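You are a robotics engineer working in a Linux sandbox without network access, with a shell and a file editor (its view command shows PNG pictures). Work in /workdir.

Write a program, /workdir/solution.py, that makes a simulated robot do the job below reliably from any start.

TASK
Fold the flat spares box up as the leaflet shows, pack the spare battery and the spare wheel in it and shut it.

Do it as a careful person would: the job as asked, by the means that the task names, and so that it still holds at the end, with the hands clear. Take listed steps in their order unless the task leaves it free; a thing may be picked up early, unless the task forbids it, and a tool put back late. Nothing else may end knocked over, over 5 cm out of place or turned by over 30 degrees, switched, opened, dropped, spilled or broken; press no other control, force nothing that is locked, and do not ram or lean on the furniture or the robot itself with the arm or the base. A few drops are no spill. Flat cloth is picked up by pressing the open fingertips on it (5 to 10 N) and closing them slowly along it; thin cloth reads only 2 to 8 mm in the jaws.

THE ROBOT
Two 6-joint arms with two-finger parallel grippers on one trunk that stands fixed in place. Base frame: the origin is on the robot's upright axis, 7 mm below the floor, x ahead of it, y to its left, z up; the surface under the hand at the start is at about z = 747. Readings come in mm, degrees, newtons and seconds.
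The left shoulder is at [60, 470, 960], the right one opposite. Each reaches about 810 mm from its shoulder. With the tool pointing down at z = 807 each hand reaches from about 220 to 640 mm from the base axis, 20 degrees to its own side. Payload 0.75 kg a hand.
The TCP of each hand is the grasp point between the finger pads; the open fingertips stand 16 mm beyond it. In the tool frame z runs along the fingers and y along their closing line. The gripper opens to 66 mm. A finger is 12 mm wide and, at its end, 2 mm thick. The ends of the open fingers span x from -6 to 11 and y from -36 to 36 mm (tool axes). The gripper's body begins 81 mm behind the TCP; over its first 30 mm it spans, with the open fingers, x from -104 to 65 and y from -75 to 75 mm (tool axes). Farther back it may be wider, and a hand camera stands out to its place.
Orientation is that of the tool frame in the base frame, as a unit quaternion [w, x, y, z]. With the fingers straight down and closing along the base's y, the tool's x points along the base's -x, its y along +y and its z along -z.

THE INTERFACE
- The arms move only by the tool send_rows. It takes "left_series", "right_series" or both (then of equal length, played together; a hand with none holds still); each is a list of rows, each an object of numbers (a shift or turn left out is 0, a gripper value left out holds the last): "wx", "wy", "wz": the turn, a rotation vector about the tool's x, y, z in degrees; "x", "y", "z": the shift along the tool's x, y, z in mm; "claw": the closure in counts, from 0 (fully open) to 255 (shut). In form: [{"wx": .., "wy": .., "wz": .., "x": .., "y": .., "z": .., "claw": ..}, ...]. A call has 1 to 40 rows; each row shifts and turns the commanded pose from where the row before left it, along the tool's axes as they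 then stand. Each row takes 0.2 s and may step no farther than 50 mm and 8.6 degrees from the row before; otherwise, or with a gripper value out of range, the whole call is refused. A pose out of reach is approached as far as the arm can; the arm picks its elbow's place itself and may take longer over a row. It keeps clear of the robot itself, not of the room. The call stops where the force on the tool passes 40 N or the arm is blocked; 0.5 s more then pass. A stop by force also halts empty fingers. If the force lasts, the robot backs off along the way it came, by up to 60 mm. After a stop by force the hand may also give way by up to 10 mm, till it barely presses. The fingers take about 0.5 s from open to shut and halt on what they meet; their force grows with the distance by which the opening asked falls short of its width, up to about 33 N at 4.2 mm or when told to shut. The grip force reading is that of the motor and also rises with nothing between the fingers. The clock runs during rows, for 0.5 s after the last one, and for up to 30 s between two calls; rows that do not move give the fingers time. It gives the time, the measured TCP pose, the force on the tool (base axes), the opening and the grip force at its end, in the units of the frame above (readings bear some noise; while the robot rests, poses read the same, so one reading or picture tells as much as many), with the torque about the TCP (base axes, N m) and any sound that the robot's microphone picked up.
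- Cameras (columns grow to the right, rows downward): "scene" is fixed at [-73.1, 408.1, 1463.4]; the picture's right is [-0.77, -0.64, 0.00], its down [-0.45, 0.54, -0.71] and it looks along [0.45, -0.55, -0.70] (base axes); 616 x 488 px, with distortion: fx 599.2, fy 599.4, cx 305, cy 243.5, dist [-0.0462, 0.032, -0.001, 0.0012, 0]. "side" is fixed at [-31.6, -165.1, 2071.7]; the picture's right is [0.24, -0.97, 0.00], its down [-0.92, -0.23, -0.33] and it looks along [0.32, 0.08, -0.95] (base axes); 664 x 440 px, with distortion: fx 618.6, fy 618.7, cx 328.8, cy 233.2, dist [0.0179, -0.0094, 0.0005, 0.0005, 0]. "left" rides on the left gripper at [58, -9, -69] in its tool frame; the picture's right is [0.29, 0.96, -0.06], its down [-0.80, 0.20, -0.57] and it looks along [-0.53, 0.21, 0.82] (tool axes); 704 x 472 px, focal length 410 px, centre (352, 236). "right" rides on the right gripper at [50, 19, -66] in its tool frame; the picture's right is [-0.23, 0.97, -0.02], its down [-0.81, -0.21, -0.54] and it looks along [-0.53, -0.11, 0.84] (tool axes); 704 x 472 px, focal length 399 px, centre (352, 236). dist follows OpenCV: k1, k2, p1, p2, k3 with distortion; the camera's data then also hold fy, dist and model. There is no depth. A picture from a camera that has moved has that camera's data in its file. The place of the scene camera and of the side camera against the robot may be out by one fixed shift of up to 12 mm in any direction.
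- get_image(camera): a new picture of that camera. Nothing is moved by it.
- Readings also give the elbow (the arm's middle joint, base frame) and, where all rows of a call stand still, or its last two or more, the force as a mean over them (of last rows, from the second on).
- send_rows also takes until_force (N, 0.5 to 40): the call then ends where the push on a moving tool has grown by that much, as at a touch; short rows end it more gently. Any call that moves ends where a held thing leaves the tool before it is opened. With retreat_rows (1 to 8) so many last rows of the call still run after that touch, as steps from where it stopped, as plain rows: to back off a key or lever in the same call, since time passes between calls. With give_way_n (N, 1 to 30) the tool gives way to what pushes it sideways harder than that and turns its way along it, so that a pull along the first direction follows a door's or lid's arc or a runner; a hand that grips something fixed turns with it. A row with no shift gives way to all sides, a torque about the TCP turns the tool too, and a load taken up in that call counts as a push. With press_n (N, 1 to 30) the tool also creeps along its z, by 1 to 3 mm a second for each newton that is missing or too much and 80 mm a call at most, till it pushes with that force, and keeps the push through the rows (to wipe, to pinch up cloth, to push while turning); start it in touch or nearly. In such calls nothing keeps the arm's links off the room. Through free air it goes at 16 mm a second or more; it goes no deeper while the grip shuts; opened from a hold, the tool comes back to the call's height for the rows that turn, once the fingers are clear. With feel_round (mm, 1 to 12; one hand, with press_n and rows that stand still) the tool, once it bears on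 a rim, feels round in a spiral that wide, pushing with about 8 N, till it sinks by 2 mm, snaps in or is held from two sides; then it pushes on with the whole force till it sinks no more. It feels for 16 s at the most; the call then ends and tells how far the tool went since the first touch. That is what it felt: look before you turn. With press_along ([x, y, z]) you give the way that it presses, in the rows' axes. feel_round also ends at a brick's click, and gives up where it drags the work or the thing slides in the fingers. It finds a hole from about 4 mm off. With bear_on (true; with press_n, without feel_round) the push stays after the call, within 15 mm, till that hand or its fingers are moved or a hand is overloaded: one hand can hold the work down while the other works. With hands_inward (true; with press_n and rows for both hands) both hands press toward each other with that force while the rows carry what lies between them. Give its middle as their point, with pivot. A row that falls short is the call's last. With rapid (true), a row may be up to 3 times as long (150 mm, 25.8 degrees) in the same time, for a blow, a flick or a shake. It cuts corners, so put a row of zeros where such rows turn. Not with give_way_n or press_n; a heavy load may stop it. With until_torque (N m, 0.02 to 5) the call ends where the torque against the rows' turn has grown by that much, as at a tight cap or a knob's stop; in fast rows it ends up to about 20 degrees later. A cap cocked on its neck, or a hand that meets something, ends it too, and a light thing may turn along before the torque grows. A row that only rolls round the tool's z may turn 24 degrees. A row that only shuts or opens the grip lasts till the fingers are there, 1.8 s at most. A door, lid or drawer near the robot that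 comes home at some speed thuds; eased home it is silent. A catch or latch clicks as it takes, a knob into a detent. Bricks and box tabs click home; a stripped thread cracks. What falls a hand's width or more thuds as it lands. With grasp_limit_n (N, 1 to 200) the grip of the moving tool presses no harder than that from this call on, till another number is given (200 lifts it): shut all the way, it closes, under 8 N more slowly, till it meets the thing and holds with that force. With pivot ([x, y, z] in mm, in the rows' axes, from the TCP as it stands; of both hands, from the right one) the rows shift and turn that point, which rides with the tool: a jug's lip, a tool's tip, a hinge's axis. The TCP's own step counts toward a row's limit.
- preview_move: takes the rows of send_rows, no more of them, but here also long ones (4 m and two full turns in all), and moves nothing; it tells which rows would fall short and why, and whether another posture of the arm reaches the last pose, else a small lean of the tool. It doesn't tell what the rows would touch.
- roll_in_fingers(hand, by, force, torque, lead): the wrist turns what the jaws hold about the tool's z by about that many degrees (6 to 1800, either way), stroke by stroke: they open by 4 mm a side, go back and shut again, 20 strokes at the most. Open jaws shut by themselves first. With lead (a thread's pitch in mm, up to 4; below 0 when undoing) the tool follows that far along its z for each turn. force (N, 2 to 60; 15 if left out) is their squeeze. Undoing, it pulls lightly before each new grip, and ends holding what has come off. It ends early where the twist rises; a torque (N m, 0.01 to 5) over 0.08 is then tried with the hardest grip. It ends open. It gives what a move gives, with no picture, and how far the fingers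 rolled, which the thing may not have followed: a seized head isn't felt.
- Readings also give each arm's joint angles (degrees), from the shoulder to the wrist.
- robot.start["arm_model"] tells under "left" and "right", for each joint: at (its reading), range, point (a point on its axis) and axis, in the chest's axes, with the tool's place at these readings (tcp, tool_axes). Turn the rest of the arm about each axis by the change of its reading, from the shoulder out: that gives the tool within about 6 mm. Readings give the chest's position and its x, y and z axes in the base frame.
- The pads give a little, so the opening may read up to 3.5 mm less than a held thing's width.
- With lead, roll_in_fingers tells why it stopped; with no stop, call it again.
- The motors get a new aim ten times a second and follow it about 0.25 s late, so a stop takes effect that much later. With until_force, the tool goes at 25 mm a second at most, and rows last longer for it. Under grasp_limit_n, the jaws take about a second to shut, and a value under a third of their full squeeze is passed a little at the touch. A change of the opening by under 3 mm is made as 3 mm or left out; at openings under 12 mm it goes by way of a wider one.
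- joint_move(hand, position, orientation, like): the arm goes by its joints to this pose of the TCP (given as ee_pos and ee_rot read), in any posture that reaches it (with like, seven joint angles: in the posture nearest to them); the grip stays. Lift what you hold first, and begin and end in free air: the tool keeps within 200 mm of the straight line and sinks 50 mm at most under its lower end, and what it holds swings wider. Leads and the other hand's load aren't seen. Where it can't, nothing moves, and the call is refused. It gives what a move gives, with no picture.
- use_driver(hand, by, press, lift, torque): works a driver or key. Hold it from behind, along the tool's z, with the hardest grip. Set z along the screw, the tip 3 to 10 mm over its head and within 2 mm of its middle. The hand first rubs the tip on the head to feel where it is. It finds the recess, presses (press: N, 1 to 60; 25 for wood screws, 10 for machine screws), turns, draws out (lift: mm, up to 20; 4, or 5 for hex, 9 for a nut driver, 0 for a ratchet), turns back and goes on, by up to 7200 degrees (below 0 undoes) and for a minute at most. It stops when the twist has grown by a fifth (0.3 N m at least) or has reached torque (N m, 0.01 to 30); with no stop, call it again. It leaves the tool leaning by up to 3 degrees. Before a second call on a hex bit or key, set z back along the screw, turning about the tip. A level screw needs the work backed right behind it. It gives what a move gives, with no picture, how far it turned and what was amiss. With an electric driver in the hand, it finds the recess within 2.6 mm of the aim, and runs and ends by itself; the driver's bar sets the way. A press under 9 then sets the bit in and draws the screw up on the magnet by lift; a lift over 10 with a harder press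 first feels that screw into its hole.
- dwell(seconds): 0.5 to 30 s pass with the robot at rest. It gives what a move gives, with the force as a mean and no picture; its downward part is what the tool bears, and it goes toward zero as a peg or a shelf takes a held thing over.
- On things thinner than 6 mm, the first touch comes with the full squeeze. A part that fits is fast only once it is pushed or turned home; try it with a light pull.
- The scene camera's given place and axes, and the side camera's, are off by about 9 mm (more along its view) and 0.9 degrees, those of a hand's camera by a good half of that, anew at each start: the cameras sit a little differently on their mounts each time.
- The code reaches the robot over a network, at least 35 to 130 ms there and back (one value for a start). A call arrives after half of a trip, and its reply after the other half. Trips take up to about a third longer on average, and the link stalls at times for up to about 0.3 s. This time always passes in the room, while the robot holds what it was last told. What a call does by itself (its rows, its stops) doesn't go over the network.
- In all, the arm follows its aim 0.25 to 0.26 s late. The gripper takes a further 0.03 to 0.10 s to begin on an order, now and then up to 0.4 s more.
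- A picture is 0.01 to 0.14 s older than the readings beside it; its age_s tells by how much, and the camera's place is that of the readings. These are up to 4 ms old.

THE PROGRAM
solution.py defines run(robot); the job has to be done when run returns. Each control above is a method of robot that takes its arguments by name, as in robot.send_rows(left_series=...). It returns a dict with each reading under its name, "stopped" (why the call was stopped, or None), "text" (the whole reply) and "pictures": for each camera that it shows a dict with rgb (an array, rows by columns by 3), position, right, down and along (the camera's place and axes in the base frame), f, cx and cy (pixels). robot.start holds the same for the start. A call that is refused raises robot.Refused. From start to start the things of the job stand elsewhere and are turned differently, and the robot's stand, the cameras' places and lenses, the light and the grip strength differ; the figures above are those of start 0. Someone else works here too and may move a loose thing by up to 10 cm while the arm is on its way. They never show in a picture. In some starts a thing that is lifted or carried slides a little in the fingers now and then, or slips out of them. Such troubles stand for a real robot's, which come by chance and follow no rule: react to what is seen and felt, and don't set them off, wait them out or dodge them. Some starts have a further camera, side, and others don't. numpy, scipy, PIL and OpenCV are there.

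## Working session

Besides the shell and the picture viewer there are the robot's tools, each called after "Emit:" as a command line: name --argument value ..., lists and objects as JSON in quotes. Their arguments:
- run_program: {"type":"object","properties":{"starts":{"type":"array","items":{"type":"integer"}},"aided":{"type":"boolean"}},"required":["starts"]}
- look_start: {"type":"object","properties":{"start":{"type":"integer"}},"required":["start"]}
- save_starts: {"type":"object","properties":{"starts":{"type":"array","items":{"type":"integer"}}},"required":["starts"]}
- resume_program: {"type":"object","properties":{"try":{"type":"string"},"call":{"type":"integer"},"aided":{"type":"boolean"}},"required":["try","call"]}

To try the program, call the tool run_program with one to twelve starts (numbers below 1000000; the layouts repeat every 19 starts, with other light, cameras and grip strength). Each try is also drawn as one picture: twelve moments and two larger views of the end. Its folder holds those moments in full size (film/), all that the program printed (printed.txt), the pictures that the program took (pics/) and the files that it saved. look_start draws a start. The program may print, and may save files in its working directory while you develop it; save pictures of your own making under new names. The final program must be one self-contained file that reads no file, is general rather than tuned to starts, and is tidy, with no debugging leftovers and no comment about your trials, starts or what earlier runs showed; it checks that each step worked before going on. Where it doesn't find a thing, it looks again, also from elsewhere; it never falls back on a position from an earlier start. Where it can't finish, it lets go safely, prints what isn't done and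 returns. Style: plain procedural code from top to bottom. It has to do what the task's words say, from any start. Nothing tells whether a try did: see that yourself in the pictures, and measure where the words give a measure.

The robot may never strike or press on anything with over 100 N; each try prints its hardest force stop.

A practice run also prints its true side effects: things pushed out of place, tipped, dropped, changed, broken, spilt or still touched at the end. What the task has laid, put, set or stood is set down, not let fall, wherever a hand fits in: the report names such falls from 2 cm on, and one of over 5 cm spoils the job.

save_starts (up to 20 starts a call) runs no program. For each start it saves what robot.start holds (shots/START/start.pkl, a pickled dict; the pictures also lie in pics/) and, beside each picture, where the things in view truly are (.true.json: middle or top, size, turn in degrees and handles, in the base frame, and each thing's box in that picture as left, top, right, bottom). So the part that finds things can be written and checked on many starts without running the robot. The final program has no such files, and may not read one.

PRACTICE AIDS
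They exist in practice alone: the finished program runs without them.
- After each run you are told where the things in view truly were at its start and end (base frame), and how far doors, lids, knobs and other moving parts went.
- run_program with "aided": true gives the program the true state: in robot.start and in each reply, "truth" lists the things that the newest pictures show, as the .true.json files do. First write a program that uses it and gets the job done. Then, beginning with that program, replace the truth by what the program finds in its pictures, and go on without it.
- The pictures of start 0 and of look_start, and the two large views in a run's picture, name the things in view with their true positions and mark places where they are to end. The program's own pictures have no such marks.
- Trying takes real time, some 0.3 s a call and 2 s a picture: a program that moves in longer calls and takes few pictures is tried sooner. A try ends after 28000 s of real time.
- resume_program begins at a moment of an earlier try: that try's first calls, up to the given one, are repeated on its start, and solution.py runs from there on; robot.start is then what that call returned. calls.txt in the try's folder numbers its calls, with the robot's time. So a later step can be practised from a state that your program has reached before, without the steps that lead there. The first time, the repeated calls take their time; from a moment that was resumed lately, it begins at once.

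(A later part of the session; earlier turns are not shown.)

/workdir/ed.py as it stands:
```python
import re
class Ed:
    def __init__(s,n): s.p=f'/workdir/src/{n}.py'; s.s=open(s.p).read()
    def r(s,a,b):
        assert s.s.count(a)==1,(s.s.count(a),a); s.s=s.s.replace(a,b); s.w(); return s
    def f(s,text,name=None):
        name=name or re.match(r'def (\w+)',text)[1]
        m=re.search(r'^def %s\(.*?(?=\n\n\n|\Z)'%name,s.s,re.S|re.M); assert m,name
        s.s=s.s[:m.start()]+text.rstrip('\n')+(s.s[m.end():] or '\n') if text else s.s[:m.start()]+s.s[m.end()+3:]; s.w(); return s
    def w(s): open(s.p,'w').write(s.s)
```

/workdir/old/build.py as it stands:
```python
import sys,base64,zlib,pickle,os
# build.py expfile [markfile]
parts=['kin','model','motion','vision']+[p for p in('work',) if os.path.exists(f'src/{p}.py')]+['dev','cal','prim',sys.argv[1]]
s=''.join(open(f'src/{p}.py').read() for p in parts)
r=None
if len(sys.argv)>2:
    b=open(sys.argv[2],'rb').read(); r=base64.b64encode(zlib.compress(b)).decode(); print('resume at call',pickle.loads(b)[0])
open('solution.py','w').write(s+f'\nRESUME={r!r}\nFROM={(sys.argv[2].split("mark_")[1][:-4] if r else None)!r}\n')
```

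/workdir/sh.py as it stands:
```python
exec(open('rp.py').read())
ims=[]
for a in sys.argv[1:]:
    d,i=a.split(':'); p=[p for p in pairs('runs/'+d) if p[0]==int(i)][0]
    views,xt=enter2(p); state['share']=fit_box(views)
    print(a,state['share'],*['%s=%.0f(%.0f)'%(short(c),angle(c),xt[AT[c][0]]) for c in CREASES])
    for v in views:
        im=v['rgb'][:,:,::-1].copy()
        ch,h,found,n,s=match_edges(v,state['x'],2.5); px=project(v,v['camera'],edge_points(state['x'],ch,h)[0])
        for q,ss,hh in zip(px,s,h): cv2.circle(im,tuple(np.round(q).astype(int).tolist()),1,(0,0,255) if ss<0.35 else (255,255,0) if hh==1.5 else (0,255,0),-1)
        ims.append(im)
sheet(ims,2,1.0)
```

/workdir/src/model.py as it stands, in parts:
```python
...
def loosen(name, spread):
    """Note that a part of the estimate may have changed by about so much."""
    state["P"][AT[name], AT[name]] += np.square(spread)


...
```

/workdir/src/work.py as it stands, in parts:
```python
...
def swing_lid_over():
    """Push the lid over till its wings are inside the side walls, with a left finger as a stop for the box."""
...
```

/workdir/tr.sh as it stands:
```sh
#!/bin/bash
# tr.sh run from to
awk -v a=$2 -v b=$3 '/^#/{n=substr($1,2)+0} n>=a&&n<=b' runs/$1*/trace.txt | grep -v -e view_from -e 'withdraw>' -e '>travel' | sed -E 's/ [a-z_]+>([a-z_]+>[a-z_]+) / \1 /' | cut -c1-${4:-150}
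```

```bash
cd /workdir && ./tr.sh 068_start7 765 800 && python3 sh.py 068_start7:773 068_start7:806
```

```text
#775 grip_wall>arrive l g46/0 F(2,-2,4) m(-1,1,2) | (357,96,0) 0
#776 arrive>settle l g46/0 F(-6,6,2) m(0,0,0) | (357,96,0) 0
#777 grip_wall>arrive l g46/0 F(2,-1,4) m(-1,1,0) | (357,96,0) 0
#778 grip_wall>stay l g8/33 F(-1,3,2) m(0,1,-1) | (357,97,0) 0
#779 get_behind_lid>put_box l g8/33 F(-8,9,6) m(-1,1,-1) | (357,95,0) 0
#781 swing_lid_over>get_behind_lid r g0/26 F(-4,-8,5) m(4,-1,4) | (359,96,1) 0 lid=58
#782 get_behind_lid>put_box l g8/33 F(-1,6,16) m(-1,3,-1) | (359,96,1) 0
#783 swing_lid_over>push_lid r g0/26 F(-10,-18,8) m(3,-3,3) | (361,97,2) 0 lid=62 back=61 nbe=101 fbe=104
#784 shut_lid>swing_lid_over l g27/3 F(-7,12,4) m(-1,5,-2) | (361,99,2) 0 rim=88 nw=90 nbe=104 fbe=106
#785 shut_lid>swing_lid_over l g27/2 F(1,1,3) m(0,3,-3) | (361,98,2) 0 back=64 nbe=107 fbe=108
#786 swing_lid_over>push_lid r g0/0 F(-3,-4,1) m(21,-13,34) | (374,106,6) 0 lid=59 nw=87 back=68 fw=93 nbe=118 fbe=121
    stopped in row 13 (right hand): the force on the tool passed its limit at 40 N (the readings are from after the stop); the commanded pose is now t
#787 let_go>stay r g0/0 F(2,-1,2) m(0,0,0) | (374,106,6) 0
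#788 let_go>shift_hand r g0/0 F(8,8,-5) m(0,1,0) | (374,106,6) 0 back=46 nbe=91
#791 let_go>stay l g50/0 F(2,0,1) m(1,0,1) | (374,105,6) 0
#792 let_go>shift_hand l g50/0 F(6,-3,-5) m(0,-1,-1) | (374,105,6) 0
068_start7:773 0.7380952380952381 front=90(89) rim=90(88) inner=90(91) back=40(40) lid=22(3) flap=65(65) ns=89(89) nfe=89(90) nbe=91(90) nw=94(92) fs=89(89) ffe=96(90) fbe=91(90) fw=93(93)
068_start7:806 0.7992565055762082 front=90(89) rim=90(88) inner=90(91) back=17(17) lid=25(29) flap=65(65) ns=88(89) nfe=89(90) nbe=92(91) nw=86(87) fs=90(89) ffe=97(90) fbe=92(92) fw=92(92)
```

View /workdir/m.png

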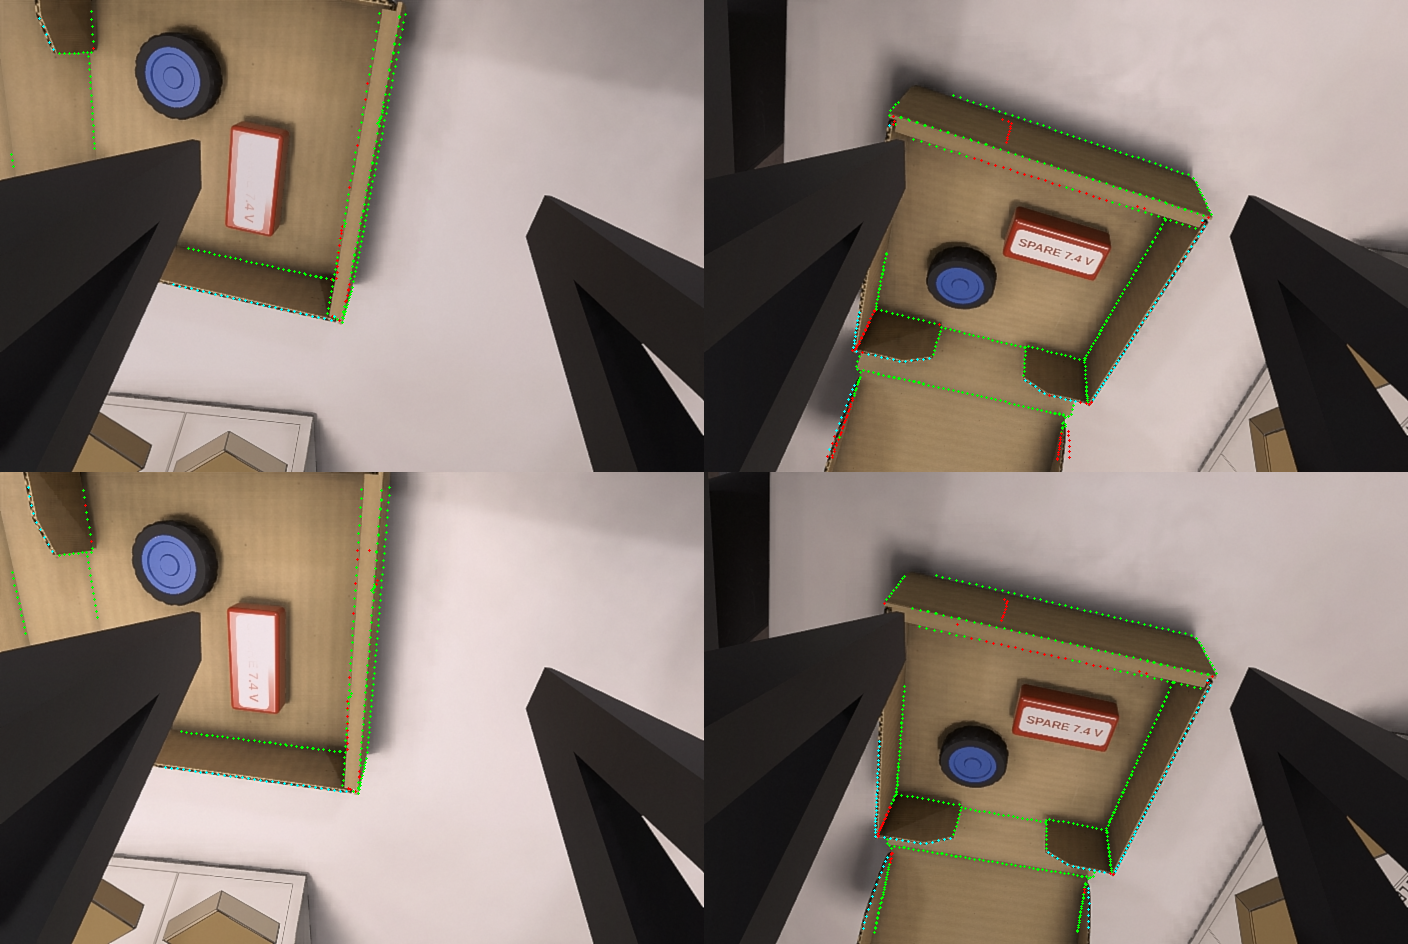

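```bash
cd /workdir && cat mkmark.py build.py && python3 - <<'E'
from ed import *
e=Ed('work')
e.r('''    loosen("lid", 10)
    if opening < 150:
        swing_lid_over()
''','''    if opening < 150:
        swing_lid_over()
    loosen("lid", 10)
''')
e.r('''    """The right fingertips behind the lid, which has turned by opening in all and by at least bent at its own crease."""
    lid = max(bent, opening - 90)
    reach = np.interp(opening, [60, 90], [168, 60])
''','''    """The right fingertips behind the lid, which has turned by opening in all and by at least bent at its own crease.
    A lid that is bent already is pushed near its hinge, so that the back wall rises first."""
    lid, low = max(bent, opening - 90), max(12, 60 - 2 * bent)
    reach = np.interp(opening, [60, 90, min(145, 91 + bent), 155], [168, low, low, 60])
''')
E
python3 mkmark.py 068_start7 800 20 && python3 build.py runs/068_start7/at_800.pkl
```

```text
import pickle,sys
# mkmark.py run call step
d,n,k=sys.argv[1],int(sys.argv[2]),int(sys.argv[3])
e=[e for e in pickle.load(open(f'runs/{d}/log.pkl','rb')) if e['n']==n][0]
open(f'runs/{d}/at_{n}.pkl','wb').write(pickle.dumps((n,k,e['state'])))
import sys,base64,zlib,pickle,os
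# build.py [final] [sync] [last=N] [markfile]
A=sys.argv[1:]
parts=['kin','model','motion','vision','work']+([] if 'final' in A else ['dev'])+[a[4:] for a in A if a.startswith('exp=')]
s=''.join(open(f'src/{p}.py').read() for p in parts)
if 'final' not in A:
    r=None
    for a in A:
        if a.endswith('.pkl'):
            b=open(a,'rb').read(); r=base64.b64encode(zlib.compress(b)).decode(); print('resume at call',pickle.loads(b)[0])
    s+=f'\nRESUME={r!r}\nSYNC={"sync" in A}\nLAST={next((a[5:] for a in A if a.startswith("last=")),None)}\n'
open('solution.py','w').write(s); compile(s,'s','exec')
resume at call 800
```

Emit:
resume_program --try "068_start7" --call 800 --aided true

```text
start 7: the program ran to its end; ended at 1885 s after 57 calls; force stops 1, the hardest at 40 N; side effects: none; picture: runs/069_start7/film.png
truly, at the start (base frame, mm): flat spares box middle [368.0, 7.0, 743.0], turned -164.0 degrees; spare battery middle [462.0, 269.0, 751.0], turned -12.0 degrees; flat spares box inside top [368.0, 5.0, 744.0], turned -164.0 degrees; spare wheel middle [299.0, 307.0, 750.0], turned -91.0 degrees; flat spares box back wall middle [401.0, -109.0, 743.0], turned to -0.0 degrees (shut 90.0, open 0.0); flat spares box right back ear middle [290.0, -140.0, 743.0], turned to 0.0 degrees (shut 90.0, open 0.0); flat spares box right side middle [257.0, -25.0, 743.0], turned to 0.0 degrees (shut 90.0, open 0.0); flat spares box left back ear middle [512.0, -77.0, 743.0], turned to 0.0 degrees (shut 90.0, open 0.0); flat spares box left side middle [479.0, 39.0, 743.0], turned to 0.0 degrees (shut 90.0, open 0.0); flat spares box lid middle [433.0, -220.0, 743.0], turned to 0.0 degrees (shut 90.0, open 0.0); flat spares box right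 lid wing middle [332.0, -252.0, 743.0], turned to 0.0 degrees (shut 90.0, open 0.0); flat spares box front wall middle [335.0, 123.0, 743.0], turned to -0.0 degrees (shut 90.0, open 0.0); flat spares box right front ear middle [223.0, 93.0, 743.0], turned to -0.0 degrees (shut 90.0, open 0.0); flat spares box wall top middle [327.0, 150.0, 743.0], turned to -0.0 degrees (shut 90.0, open 0.0); flat spares box left lid wing middle [536.0, -194.0, 743.0], turned to 0.0 degrees (shut 90.0, open 0.0); flat spares box inner wall middle [320.0, 175.0, 743.0], turned to 0.0 degrees (shut 90.0, open 0.0)
truly, at the end (base frame, mm): flat spares box middle [360.0, 104.0, 743.0], turned -180.0 degrees; spare battery middle [384.0, 123.0, 754.0], turned 0.0 degrees; flat spares box inside top [360.0, 102.0, 744.0], turned -180.0 degrees; spare wheel middle [327.0, 72.0, 753.0], turned -93.0 degrees; flat spares box wall top middle [360.0, 198.0, 791.0], turned to 87.8 degrees (shut 90.0, open 0.0); flat spares box front wall middle [360.0, 201.0, 767.0], turned to 89.4 degrees (shut 90.0, open 0.0); flat spares box inner wall middle [360.0, 194.0, 767.0], turned to 92.0 degrees (shut 90.0, open 0.0); flat spares box lid flap middle [360.0, 190.0, 771.0], turned to 86.3 degrees (shut 90.0, open 0.0); flat spares box right front ear middle [297.0, 198.0, 767.0], turned to 89.6 degrees (shut 90.0, open 0.0); flat spares box left front ear middle [422.0, 198.0, 767.0], turned to 89.6 degrees (shut 90.0, open 0.0); flat spares box lid middle [360.0, 97.0, 791.0], turned to 92.6 degrees (shut 90.0, open 0.0); flat spares box right lid wing middle [272.0, 100.0, 772.0], turned to 87.7 degrees (shut 90.0, open 0.0); flat spares box right side middle [268.0, 104.0, 767.0], turned to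 89.2 degrees (shut 90.0, open 0.0); flat spares box left lid wing middle [446.0, 100.0, 772.0], turned to 93.3 degrees (shut 90.0, open 0.0); flat spares box left side middle [452.0, 104.0, 767.0], turned to 89.2 degrees (shut 90.0, open 0.0)
truly, parts that move: flat spares box back wall turns from 90 (shut) to 0 (open) degrees: -0 at the start, -7.8 to 90.5 on the way, 87.4 at the end; flat spares box right back ear turns from 90 (shut) to 0 (open) degrees: 0 at the start, -48.6 to 153.4 on the way, 89.4 at the end; flat spares box right side turns from 90 (shut) to 0 (open) degrees: 0 at the start, -1.9 to 151.7 on the way, 89.2 at the end; flat spares box left back ear turns from 90 (shut) to 0 (open) degrees: 0 at the start, -49.4 to 154.9 on the way, 89.6 at the end; flat spares box left side turns from 90 (shut) to 0 (open) degrees: 0 at the start, -1.8 to 152 on the way, 89.2 at the end; flat spares box lid turns from 90 (shut) to 0 (open) degrees: 0 at the start, -4.9 to 92.7 on the way, 92.6 at the end; flat spares box right lid wing turns from 90 (shut) to 0 (open) degrees: 0 at the start, 0 to 153.4 on the way, 87.7 at the end; flat spares box front wall turns from 90 (shut) to 0 (open) degrees: -0 at the start, -0 to 90.5 on the way, 89.4 at the end
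```

```bash
cd /workdir && cat runs/069_start7/out.txt; ./tr.sh 069_start7 800 860 170
```

```text
== 20 shut the lid #800 t1746
 #806 67% (373,107,6) back=17 lid=29(34) flap=65 ffe=96(90)
 #812 78% (372,107,6) flap=65 ffe=96(90)
 #851 73% (358,104,0) back=91 lid=90(93) flap=97(86) ffe=96(90)
DONE #851 t1868
#814 grip_wall>arrive l g46/0 F(2,-1,3) m(-1,1,1) | (374,105,6) 0
#815 arrive>settle l g46/0 F(-8,7,0) m(0,0,-1) | (374,105,6) 0
#816 grip_wall>arrive l g46/0 F(2,-2,3) m(-1,0,-1) | (374,105,6) 0
#817 grip_wall>stay l g8/33 F(-2,3,5) m(-2,1,-2) | (374,106,6) 0
#818 get_behind_lid>put_box l g8/33 F(-4,7,5) m(0,3,-2) | (361,97,1) 0
#820 swing_lid_over>get_behind_lid r g0/0 F(1,-1,-7) m(-1,1,-1) | (360,96,1) 0
#821 get_behind_lid>put_box l g8/33 F(-3,6,12) m(0,3,-2) | (360,96,1) 0
#822 swing_lid_over>push_lid r g0/0 F(-7,-10,5) m(-1,-1,-1) | (360,96,1) 0 back=76 lid=55
#823 shut_lid>swing_lid_over l g26/2 F(-8,13,2) m(0,7,-3) | (361,101,0) 0 back=73
#824 shut_lid>swing_lid_over l g26/0 F(2,0,2) m(-1,2,-2) | (361,96,1) 0 back=76 nbe=89 lid=58 fbe=90 flap=59
#825 swing_lid_over>push_lid r g0/0 F(-6,-11,4) m(0,-1,1) | (361,96,1) 0 lid=65 back=90 nbe=90
#826 swing_lid_over>shift_hand l g26/0 F(6,-3,-7) m(0,0,-1) | (361,97,0) 0 flap=61
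#827 swing_lid_over>shift_hand l g26/0 F(0,-1,-6) m(0,2,-1) | (361,97,0) 0
#829 tuck_flap>settle l g40/0 F(0,-1,-5) m(0,-2,0) | (361,97,0) 0
#830 tuck_flap>settle l g40/0 F(2,-2,-4) m(1,0,0) | (361,97,0) 0
#831 tuck_flap>settle l g40/0 F(8,-6,-2) m(0,1,-1) | (361,97,0) 0
#832 tuck_flap>settle l g40/0 F(-8,5,-1) m(0,0,-1) | (361,97,0) 0
#833 shut_lid>tuck_flap l g40/0 F(3,-1,4) m(0,2,1) | (361,97,0) 0 flap=64 lid=76 back=86
#835 shut_lid>tuck_flap r g0/0 F(-5,-7,4) m(-1,0,-1) | (361,97,0) 0
#836 shut_lid>tuck_flap r g0/0 F(-7,-10,3) m(0,-2,-2) | (360,102,0) 0 flap=75 lid=74
#837 tuck_flap>insist l g40/1 F(-6,8,4) m(0,2,0) | (360,103,0) 0 flap=97
#838 tuck_flap>insist l g40/1 F(-8,8,3) m(0,0,-1) | (361,103,0) 0 flap=111 lid=76
#839 tuck_flap>insist l g40/1 F(2,2,4) m(0,0,0) | (360,103,0) 0 lid=80
#840 tuck_flap>insist l g40/3 F(3,0,6) m(0,-1,0) | (360,103,0) 0 lid=85
#841 tuck_flap>insist l g40/1 F(-6,7,2) m(-1,-3,1) | (360,103,0) 0 flap=92 back=88
#842 shut_lid>press_lid l g40/0 F(-1,-2,17) m(-5,0,-1) | (360,104,0) 0 flap=87 lid=93
#843 press_lid>wait | (360,104,0) 0
#844 press_lid>shift_hand l g40/0 F(-1,1,-6) m(0,0,0) | (360,104,0) 0
#845 shut_lid>shift_hand r g0/0 F(6,8,-5) m(1,1,0) | (360,104,0) 0
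#854 let_go>stay l g66/0 F(6,-8,0) m(0,1,1) | (360,104,0) 0
#855 let_go>shift_hand l g66/0 F(-1,0,-6) m(1,1,0) | (360,104,0) 0
```

```bash
cd /workdir && python3 build.py
```

```text
(no output)
```

Emit:
run_program --starts '[38,41,42,43,44,47,48,52,53,54]' --aided true

```text
start 38: the program ran to its end; ended at 1747 s after 825 calls; force stops 0; side effects: none; picture: runs/070_start38/film.png
truly, at the start (base frame, mm): flat spares box middle [379.0, -110.0, 748.0], turned 171.0 degrees; spare battery middle [469.0, 117.0, 756.0], turned -18.0 degrees; flat spares box inside top [378.0, -112.0, 750.0], turned 171.0 degrees; spare wheel middle [322.0, 185.0, 756.0], turned -71.0 degrees; flat spares box back wall middle [359.0, -229.0, 748.0], turned to -0.0 degrees (shut 90.0, open 0.0); flat spares box left back ear middle [473.0, -248.0, 748.0], turned to 0.0 degrees (shut 90.0, open 0.0); flat spares box left side middle [493.0, -129.0, 748.0], turned to 0.0 degrees (shut 90.0, open 0.0); flat spares box inner wall middle [407.0, 63.0, 748.0], turned to 0.0 degrees (shut 90.0, open 0.0); flat spares box right front ear middle [285.0, 29.0, 748.0], turned to -0.0 degrees (shut 90.0, open 0.0); spares box leaflet middle [592.0, -300.0, 879.0], turned -98.0 degrees; flat spares box right back ear middle [245.0, -210.0, 748.0], turned to 0.0 degrees (shut 90.0, open 0.0); flat spares box wall top middle [403.0, 36.0, 748.0], turned to -0.0 degrees (shut 90.0, open 0.0); flat spares box right side middle [265.0, -91.0, 748.0], turned to 0.0 degrees (shut 90.0, open 0.0); flat spares box front wall middle [398.0, 9.0, 748.0], turned to -0.0 degrees (shut 90.0, open 0.0); flat spares box lid middle [340.0, -343.0, 748.0], turned to 0.0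 degrees (shut 90.0, open 0.0); flat spares box left lid wing middle [444.0, -364.0, 748.0], turned to 0.0 degrees (shut 90.0, open 0.0)
truly, at the end (base frame, mm): flat spares box middle [357.0, 105.0, 748.0], turned -179.0 degrees; spare battery middle [382.0, 126.0, 759.0], turned 1.0 degrees; flat spares box inside top [357.0, 103.0, 750.0], turned -179.0 degrees; spare wheel middle [328.0, 68.0, 759.0], turned -70.0 degrees; flat spares box wall top middle [355.0, 199.0, 797.0], turned to 87.2 degrees (shut 90.0, open 0.0); spares box leaflet middle [595.0, -300.0, 879.0], turned -97.0 degrees; flat spares box front wall middle [355.0, 202.0, 772.0], turned to 89.4 degrees (shut 90.0, open 0.0); flat spares box inner wall middle [355.0, 195.0, 773.0], turned to 91.9 degrees (shut 90.0, open 0.0); flat spares box lid flap middle [356.0, 191.0, 776.0], turned to 88.0 degrees (shut 90.0, open 0.0); flat spares box right front ear middle [293.0, 197.0, 773.0], turned to 89.6 degrees (shut 90.0, open 0.0); flat spares box left front ear middle [418.0, 200.0, 773.0], turned to 89.6 degrees (shut 90.0, open 0.0); flat spares box lid middle [357.0, 99.0, 796.0], turned to 91.8 degrees (shut 90.0, open 0.0); flat spares box right lid wing middle [271.0, 100.0, 777.0], turned to 91.4 degrees (shut 90.0, open 0.0); flat spares box right side middle [265.0, 103.0, 772.0], turned to 89.2 degrees (shut 90.0, open 0.0); flat spares box left lid wing middle [442.0, 104.0, 777.0], turned to 97.9 degrees (shut 90.0, open 0.0); flat spares box left side middle [449.0, 107.0, 772.0], turned to 89.2 degrees (shut 90.0, open 0.0)
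truly, parts that move: flat spares box back wall turns from 90 (shut) to 0 (open) degrees: -0 at the start, -7.3 to 90.6 on the way, 88.3 at the end; flat spares box left back ear turns from 90 (shut) to 0 (open) degrees: 0 at the start, -43.5 to 155.7 on the way, 90.5 at the end; flat spares box left side turns from 90 (shut) to 0 (open) degrees: 0 at the start, 0 to 150.5 on the way, 89.2 at the end; flat spares box inner wall turns from 90 (shut) to 0 (open) degrees: 0 at the start, 0 to 109.8 on the way, 91.9 at the end; flat spares box right front ear turns from 90 (shut) to 0 (open) degrees: -0 at the start, -41.7 to 143.6 on the way, 89.6 at the end; flat spares box right back ear turns from 90 (shut) to 0 (open) degrees: 0 at the start, -42.2 to 155.6 on the way, 90.3 at the end; flat spares box wall top turns from 90 (shut) to 0 (open) degrees: -0 at the start, -0.1 to 97.2 on the way, 87.2 at the end; flat spares box right side turns from 90 (shut) to 0 (open) degrees: 0 at the start, -3.8 to 149.9 on the way, 89.2 at the end

start 41: the program ran to its end; ended at 1802 s after 808 calls; force stops 0; side effects: none; picture: runs/070_start41/film.png
truly, at the start (base frame, mm): flat spares box middle [343.0, -90.0, 742.0], turned -165.0 degrees; spare battery middle [507.0, 170.0, 750.0], turned 16.0 degrees; flat spares box inside top [343.0, -91.0, 743.0], turned -165.0 degrees; spare wheel middle [349.0, 189.0, 749.0], turned -78.0 degrees; flat spares box left front ear middle [423.0, 58.0, 742.0], turned to -0.0 degrees (shut 90.0, open 0.0); flat spares box inner wall middle [298.0, 80.0, 742.0], turned to 0.0 degrees (shut 90.0, open 0.0); flat spares box back wall middle [374.0, -206.0, 742.0], turned to -0.0 degrees (shut 90.0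, open 0.0); flat spares box right side middle [231.0, -119.0, 742.0], turned to 0.0 degrees (shut 90.0, open 0.0); flat spares box wall top middle [305.0, 54.0, 742.0], turned to -0.0 degrees (shut 90.0, open 0.0); flat spares box front wall middle [312.0, 27.0, 742.0], turned to -0.0 degrees (shut 90.0, open 0.0); flat spares box right back ear middle [262.0, -235.0, 742.0], turned to 0.0 degrees (shut 90.0, open 0.0); flat spares box left side middle [455.0, -60.0, 742.0], turned to 0.0 degrees (shut 90.0, open 0.0); flat spares box left back ear middle [485.0, -176.0, 742.0], turned to 0.0 degrees (shut 90.0, open 0.0); flat spares box right front ear middle [200.0, -1.0, 742.0], turned to -0.0 degrees (shut 90.0, open 0.0); flat spares box lid middle [403.0, -318.0, 742.0], turned to 0.0 degrees (shut 90.0, open 0.0); flat spares box right lid wing middle [302.0, -348.0, 742.0], turned to 0.0 degrees (shut 90.0, open 0.0)
truly, at the end (base frame, mm): flat spares box middle [359.0, 104.0, 742.0], turned -180.0 degrees; spare battery middle [380.0, 123.0, 753.0], turned 0.0 degrees; flat spares box inside top [359.0, 102.0, 743.0], turned -180.0 degrees; spare wheel middle [326.0, 69.0, 752.0], turned -78.0 degrees; flat spares box wall top middle [359.0, 197.0, 790.0], turned to 87.5 degrees (shut 90.0, open 0.0); flat spares box front wall middle [359.0, 201.0, 766.0], turned to 89.4 degrees (shut 90.0, open 0.0); flat spares box inner wall middle [359.0, 194.0, 767.0], turned to 91.6 degrees (shut 90.0, open 0.0); flat spares box lid flap middle [359.0, 189.0, 770.0], turned to 87.5 degrees (shut 90.0, open 0.0); flat spares box right front ear middle [296.0, 197.0, 766.0], turned to 89.6 degrees (shut 90.0, open 0.0); flat spares box left front ear middle [421.0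, 197.0, 766.0], turned to 89.6 degrees (shut 90.0, open 0.0); flat spares box lid middle [359.0, 97.0, 790.0], turned to 92.2 degrees (shut 90.0, open 0.0); flat spares box right lid wing middle [273.0, 100.0, 771.0], turned to 92.5 degrees (shut 90.0, open 0.0); flat spares box right side middle [267.0, 104.0, 766.0], turned to 89.5 degrees (shut 90.0, open 0.0); flat spares box left lid wing middle [445.0, 101.0, 771.0], turned to 94.1 degrees (shut 90.0, open 0.0); flat spares box left side middle [451.0, 104.0, 766.0], turned to 89.2 degrees (shut 90.0, open 0.0)
truly, parts that move: flat spares box left front ear turns from 90 (shut) to 0 (open) degrees: -0 at the start, -52.5 to 153.9 on the way, 89.6 at the end; flat spares box inner wall turns from 90 (shut) to 0 (open) degrees: 0 at the start, 0 to 110 on the way, 91.6 at the end; flat spares box back wall turns from 90 (shut) to 0 (open) degrees: -0 at the start, -7.3 to 90.6 on the way, 88 at the end; flat spares box right side turns from 90 (shut) to 0 (open) degrees: 0 at the start, 0 to 151.4 on the way, 89.5 at the end; flat spares box wall top turns from 90 (shut) to 0 (open) degrees: -0 at the start, -0.1 to 97.5 on the way, 87.5 at the end; flat spares box front wall turns from 90 (shut) to 0 (open) degrees: -0 at the start, -0.2 to 90.5 on the way, 89.4 at the end; flat spares box right back ear turns from 90 (shut) to 0 (open) degrees: 0 at the start, -47.4 to 149.7 on the way, 89.4 at the end; flat spares box left side turns from 90 (shut) to 0 (open) degrees: 0 at the start, -1.6 to 152.9 on the way, 89.2 at the end

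start 42: the program ran to its end; ended at 1777 s after 807 calls; force stops 0; side effects: none; picture: runs/070_start42/film.png
truly, at the start (base frame, mm): flat spares box middle [385.0, -94.0, 744.0], turned 161.0 degrees; spare battery middle [505.0, 164.0, 752.0], turned -36.0 degrees; flat spares box inside top [384.0, -96.0, 745.0], turned 161.0 degrees; spare wheel middle [340.0, 167.0, 751.0], turned -67.0 degrees; flat spares box right side middle [275.0, -57.0, 744.0], turned to 0.0 degrees (shut 90.0, open 0.0); flat spares box back wall middle [346.0, -209.0, 744.0], turned to -0.0 degrees (shut 90.0, open 0.0); flat spares box right back ear middle [237.0, -171.0, 744.0], turned to 0.0 degrees (shut 90.0, open 0.0); flat spares box inner wall middle [441.0, 72.0, 744.0], turned to 0.0 degrees (shut 90.0, open 0.0); flat spares box wall top middle [432.0, 46.0, 744.0], turned to -0.0 degrees (shut 90.0, open 0.0); flat spares box left side middle [494.0, -131.0, 744.0], turned to 0.0 degrees (shut 90.0, open 0.0); flat spares box front wall middle [423.0, 20.0, 744.0], turned to -0.0 degrees (shut 90.0, open 0.0); flat spares box right front ear middle [314.0, 59.0, 744.0], turned to -0.0 degrees (shut 90.0, open 0.0); flat spares box left back ear middle [456.0, -245.0, 744.0], turned to 0.0 degrees (shut 90.0, open 0.0); flat spares box lid middle [309.0, -318.0, 744.0], turned to 0.0 degrees (shut 90.0, open 0.0); flat spares box right lid wing middle [208.0, -288.0, 744.0], turned to 0.0 degrees (shut 90.0, open 0.0); flat spares box left front ear middle [533.0, -15.0, 744.0], turned to -0.0 degrees (shut 90.0, open 0.0)
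truly, at the end (base frame, mm): flat spares box middle [356.0, 104.0, 744.0], turned -180.0 degrees; spare battery middle [381.0, 124.0, 755.0], turned 0.0 degrees; flat spares box inside top [356.0, 102.0, 745.0], turned -180.0 degrees; spare wheel middle [328.0, 68.0, 754.0], turned -67.0 degrees; flat spares box wall top middle [355.0, 197.0, 792.0], turned to 89.2 degrees (shut 90.0, open 0.0); flat spares box front wall middle [355.0, 200.0, 768.0], turned to 89.4 degrees (shut 90.0, open 0.0); flat spares box inner wall middle [355.0, 193.0, 768.0], turned to 89.9 degrees (shut 90.0, open 0.0); flat spares box lid flap middle [355.0, 189.0, 771.0], turned to 86.9 degrees (shut 90.0, open 0.0); flat spares box right front ear middle [293.0, 197.0, 768.0], turned to 89.6 degrees (shut 90.0, open 0.0); flat spares box left front ear middle [418.0, 197.0, 768.0], turned to 89.6 degrees (shut 90.0, open 0.0); flat spares box lid middle [356.0, 97.0, 791.0], turned to 92.8 degrees (shut 90.0, open 0.0); flat spares box right lid wing middle [269.0, 99.0, 772.0], turned to 91.3 degrees (shut 90.0, open 0.0); flat spares box right side middle [264.0, 103.0, 768.0], turned to 89.4 degrees (shut 90.0, open 0.0); flat spares box left lid wing middle [441.0, 100.0, 773.0], turned to 95.0 degrees (shut 90.0, open 0.0); flat spares box left side middle [448.0, 104.0, 768.0], turned to 89.8 degrees (shut 90.0, open 0.0)
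truly, parts that move: flat spares box right side turns from 90 (shut) to 0 (open) degrees: 0 at the start, 0 to 148.6 on the way, 89.4 at the end; flat spares box back wall turns from 90 (shut) to 0 (open) degrees: -0 at the start, -7.3 to 90.6 on the way, 87.5 at the end; flat spares box right back ear turns from 90 (shut) to 0 (open) degrees: 0 at the start, -36.4 to 156.1 on the way, 90.3 at the end; flat spares box inner wall turns from 90 (shut) to 0 (open) degrees: 0 at the start, 0 to 109.2 on the way, 89.9 at the end; flat spares box wall top turns from 90 (shut) to 0 (open) degrees: -0 at the start, -0.1 to 97.1 on the way, 89.2 at the end; flat spares box left side turns from 90 (shut) to 0 (open) degrees: 0 at the start, -2.3 to 155.1 on the way, 89.8 at the end; flat spares box front wall turns from 90 (shut) to 0 (open) degrees: -0 at the start, -0.5 to 90.5 on the way, 89.4 at the end; flat spares box right front ear turns from 90 (shut) to 0 (open) degrees: -0 at the start, -36.2 to 147.4 on the way, 89.6 at the end

start 43: the program ran to its end; ended at 1886 s after 890 calls; force stops 0; side effects: none; picture: runs/070_start43/film.png
truly, at the start (base frame, mm): flat spares box middle [428.0, -71.0, 748.0], turned -165.0 degrees; spare battery middle [452.0, 240.0, 756.0], turned 33.0 degrees; flat spares box inside top [428.0, -72.0, 750.0], turned -165.0 degrees; spare wheel middle [320.0, 269.0, 756.0], turned -88.0 degrees; flat spares box right side middle [316.0, -101.0, 748.0], turned to 0.0 degrees (shut 90.0, open 0.0); flat spares box right back ear middle [348.0, -217.0, 748.0], turned to 0.0 degrees (shut 90.0, open 0.0); flat spares box back wall middle [460.0, -187.0, 748.0], turned to -0.0 degrees (shut 90.0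, open 0.0); flat spares box right front ear middle [284.0, 17.0, 748.0], turned to -0.0 degrees (shut 90.0, open 0.0); flat spares box front wall middle [396.0, 46.0, 748.0], turned to -0.0 degrees (shut 90.0, open 0.0); flat spares box wall top middle [388.0, 72.0, 748.0], turned to -0.0 degrees (shut 90.0, open 0.0); flat spares box right lid wing middle [389.0, -330.0, 748.0], turned to 0.0 degrees (shut 90.0, open 0.0); flat spares box left side middle [539.0, -40.0, 748.0], turned to 0.0 degrees (shut 90.0, open 0.0); flat spares box inner wall middle [381.0, 98.0, 748.0], turned to 0.0 degrees (shut 90.0, open 0.0); flat spares box lid middle [490.0, -299.0, 748.0], turned to 0.0 degrees (shut 90.0, open 0.0); flat spares box left back ear middle [571.0, -156.0, 748.0], turned to 0.0 degrees (shut 90.0, open 0.0); flat spares box left front ear middle [507.0, 78.0, 748.0], turned to -0.0 degrees (shut 90.0, open 0.0)
truly, at the end (base frame, mm): flat spares box middle [348.0, 108.0, 748.0], turned -179.0 degrees; spare battery middle [372.0, 129.0, 759.0], turned 1.0 degrees; flat spares box inside top [349.0, 106.0, 750.0], turned -179.0 degrees; spare wheel middle [319.0, 72.0, 759.0], turned -87.0 degrees; flat spares box wall top middle [347.0, 202.0, 796.0], turned to 89.2 degrees (shut 90.0, open 0.0); flat spares box front wall middle [347.0, 205.0, 772.0], turned to 89.4 degrees (shut 90.0, open 0.0); flat spares box inner wall middle [347.0, 198.0, 773.0], turned to 90.0 degrees (shut 90.0, open 0.0); flat spares box lid flap middle [347.0, 193.0, 776.0], turned to 86.9 degrees (shut 90.0, open 0.0); flat spares box right front ear middle [284.0, 200.0, 772.0], turned to 89.6 degrees (shut 90.0, open 0.0); flat spares box left front ear middle [409.0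, 203.0, 773.0], turned to 89.6 degrees (shut 90.0, open 0.0); flat spares box lid middle [349.0, 101.0, 796.0], turned to 92.7 degrees (shut 90.0, open 0.0); flat spares box right lid wing middle [262.0, 103.0, 777.0], turned to 91.8 degrees (shut 90.0, open 0.0); flat spares box right side middle [257.0, 106.0, 772.0], turned to 89.7 degrees (shut 90.0, open 0.0); flat spares box left lid wing middle [434.0, 106.0, 777.0], turned to 93.3 degrees (shut 90.0, open 0.0); flat spares box left side middle [440.0, 110.0, 772.0], turned to 89.6 degrees (shut 90.0, open 0.0)
truly, parts that move: flat spares box right side turns from 90 (shut) to 0 (open) degrees: 0 at the start, -1.7 to 151.1 on the way, 89.7 at the end; flat spares box right back ear turns from 90 (shut) to 0 (open) degrees: 0 at the start, -46.3 to 155.7 on the way, 89.7 at the end; flat spares box back wall turns from 90 (shut) to 0 (open) degrees: -0 at the start, -7 to 90.5 on the way, 87.4 at the end; flat spares box right front ear turns from 90 (shut) to 0 (open) degrees: -0 at the start, -46.2 to 144.1 on the way, 89.6 at the end; flat spares box front wall turns from 90 (shut) to 0 (open) degrees: -0 at the start, -0 to 90.5 on the way, 89.4 at the end; flat spares box wall top turns from 90 (shut) to 0 (open) degrees: -0 at the start, -0.1 to 97.3 on the way, 89.2 at the end; flat spares box right lid wing turns from 90 (shut) to 0 (open) degrees: 0 at the start, 0 to 153.5 on the way, 91.8 at the end; flat spares box left side turns from 90 (shut) to 0 (open) degrees: 0 at the start, 0 to 152.3 on the way, 89.6 at the end

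start 44: the program ran to its end; ended at 1722 s after 790 calls; force stops 0; side effects: none; picture: runs/070_start44/film.png
truly, at the start (base frame, mm): flat spares box middle [385.0, -94.0, 735.0], turned -167.0 degrees; spare battery middle [496.0, 184.0, 743.0], turned 31.0 degrees; flat spares box inside top [386.0, -96.0, 737.0], turned -167.0 degrees; spare wheel middle [403.0, 148.0, 743.0], turned -89.0 degrees; flat spares box back wall middle [412.0, -212.0, 735.0], turned to -0.0 degrees (shut 90.0, open 0.0); flat spares box right back ear middle [299.0, -236.0, 735.0], turned to 0.0 degrees (shut 90.0, open 0.0); flat spares box right side middle [272.0, -119.0, 735.0], turned to 0.0 degrees (shut 90.0, open 0.0); flat spares box inner wall middle [347.0, 77.0, 735.0], turned to 0.0 degrees (shut 90.0, open 0.0); flat spares box left back ear middle [524.0, -186.0, 735.0], turned to 0.0 degrees (shut 90.0, open 0.0); flat spares box wall top middle [353.0, 51.0, 735.0], turned to -0.0 degrees (shut 90.0, open 0.0); flat spares box lid middle [437.0, -325.0, 735.0], turned to 0.0 degrees (shut 90.0, open 0.0); flat spares box left side middle [498.0, -69.0, 735.0], turned to 0.0 degrees (shut 90.0, open 0.0); flat spares box right lid wing middle [334.0, -351.0, 735.0], turned to 0.0 degrees (shut 90.0, open 0.0); flat spares box front wall middle [359.0, 24.0, 735.0], turned to -0.0 degrees (shut 90.0, open 0.0); flat spares box left front ear middle [472.0, 51.0, 735.0], turned to -0.0 degrees (shut 90.0, open 0.0); flat spares box left lid wing middle [541.0, -305.0, 735.0], turned to 0.0 degrees (shut 90.0, open 0.0)
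truly, at the end (base frame, mm): flat spares box middle [350.0, 103.0, 735.0], turned -180.0 degrees; spare battery middle [377.0, 125.0, 746.0], turned 1.0 degrees; flat spares box inside top [350.0, 101.0, 737.0], turned -180.0 degrees; spare wheel middle [318.0, 66.0, 746.0], turned -89.0 degrees; flat spares box wall top middle [349.0, 197.0, 783.0], turned to 89.2 degrees (shut 90.0, open 0.0); flat spares box front wall middle [349.0, 200.0, 759.0], turned to 89.4 degrees (shut 90.0, open 0.0); flat spares box inner wall middle [349.0, 193.0, 760.0], turned to 90.0 degrees (shut 90.0, open 0.0); flat spares box lid flap middle [349.0, 188.0, 763.0], turned to 86.9 degrees (shut 90.0, open 0.0); flat spares box right front ear middle [287.0, 196.0, 759.0], turned to 89.6 degrees (shut 90.0, open 0.0); flat spares box left front ear middle [412.0, 197.0, 760.0], turned to 89.6 degrees (shut 90.0, open 0.0); flat spares box lid middle [350.0, 96.0, 783.0], turned to 92.7 degrees (shut 90.0, open 0.0); flat spares box right lid wing middle [264.0, 99.0, 764.0], turned to 93.7 degrees (shut 90.0, open 0.0); flat spares box right side middle [258.0, 103.0, 759.0], turned to 89.9 degrees (shut 90.0, open 0.0); flat spares box left lid wing middle [435.0, 100.0, 764.0], turned to 95.2 degrees (shut 90.0, open 0.0); flat spares box left side middle [441.0, 104.0, 759.0], turned to 89.4 degrees (shut 90.0, open 0.0)
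truly, parts that move: flat spares box back wall turns from 90 (shut) to 0 (open) degrees: -0 at the start, -7.5 to 90.5 on the way, 87.5 at the end; flat spares box right back ear turns from 90 (shut) to 0 (open) degrees: 0 at the start, -46.6 to 155.4 on the way, 90.2 at the end; flat spares box right side turns from 90 (shut) to 0 (open) degrees: 0 at the start, -1.7 to 151.2 on the way, 89.9 at the end; flat spares box inner wall turns from 90 (shut) to 0 (open) degrees: 0 at the start, -0.1 to 109.2 on the way, 90 at the end; flat spares box left back ear turns from 90 (shut) to 0 (open) degrees: 0 at the start, -51.1 to 155.2 on the way, 90 at the end; flat spares box wall top turns from 90 (shut) to 0 (open) degrees: -0 at the start, -0 to 97.2 on the way, 89.2 at the end; flat spares box lid turns from 90 (shut) to 0 (open) degrees: 0 at the start, -5.5 to 92.7 on the way, 92.7 at the end; flat spares box left side turns from 90 (shut) to 0 (open) degrees: 0 at the start, 0 to 152.5 on the way, 89.4 at the end

start 47: the program ran to its end; ended at 1786 s after 812 calls; force stops 0; side effects: none; picture: runs/070_start47/film.png
truly, at the start (base frame, mm): flat spares box middle [346.0, -122.0, 735.0], turned -178.0 degrees; spare battery middle [390.0, 200.0, 743.0], turned 0.0 degrees; flat spares box inside top [346.0, -123.0, 737.0], turned -178.0 degrees; spare wheel middle [240.0, 191.0, 743.0], turned -111.0 degrees; flat spares box inner wall middle [339.0, 53.0, 735.0], turned to 0.0 degrees (shut 90.0, open 0.0); flat spares box wall top middle [340.0, 26.0, 735.0], turned to -0.0 degrees (shut 90.0, open 0.0); flat spares box right side middle [230.0, -126.0, 735.0], turned to 0.0 degrees (shut 90.0, open 0.0); flat spares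 box front wall middle [341.0, -1.0, 735.0], turned to -0.0 degrees (shut 90.0, open 0.0); flat spares box left side middle [462.0, -117.0, 735.0], turned to 0.0 degrees (shut 90.0, open 0.0); flat spares box back wall middle [351.0, -242.0, 735.0], turned to -0.0 degrees (shut 90.0, open 0.0); flat spares box right front ear middle [226.0, -4.0, 735.0], turned to -0.0 degrees (shut 90.0, open 0.0); flat spares box left front ear middle [457.0, 5.0, 735.0], turned to -0.0 degrees (shut 90.0, open 0.0); flat spares box right back ear middle [235.0, -246.0, 735.0], turned to 0.0 degrees (shut 90.0, open 0.0); flat spares box left back ear middle [466.0, -237.0, 735.0], turned to 0.0 degrees (shut 90.0, open 0.0); spares box leaflet middle [658.0, -121.0, 867.0], turned -76.0 degrees; flat spares box lid middle [355.0, -358.0, 735.0], turned to 0.0 degrees (shut 90.0, open 0.0)
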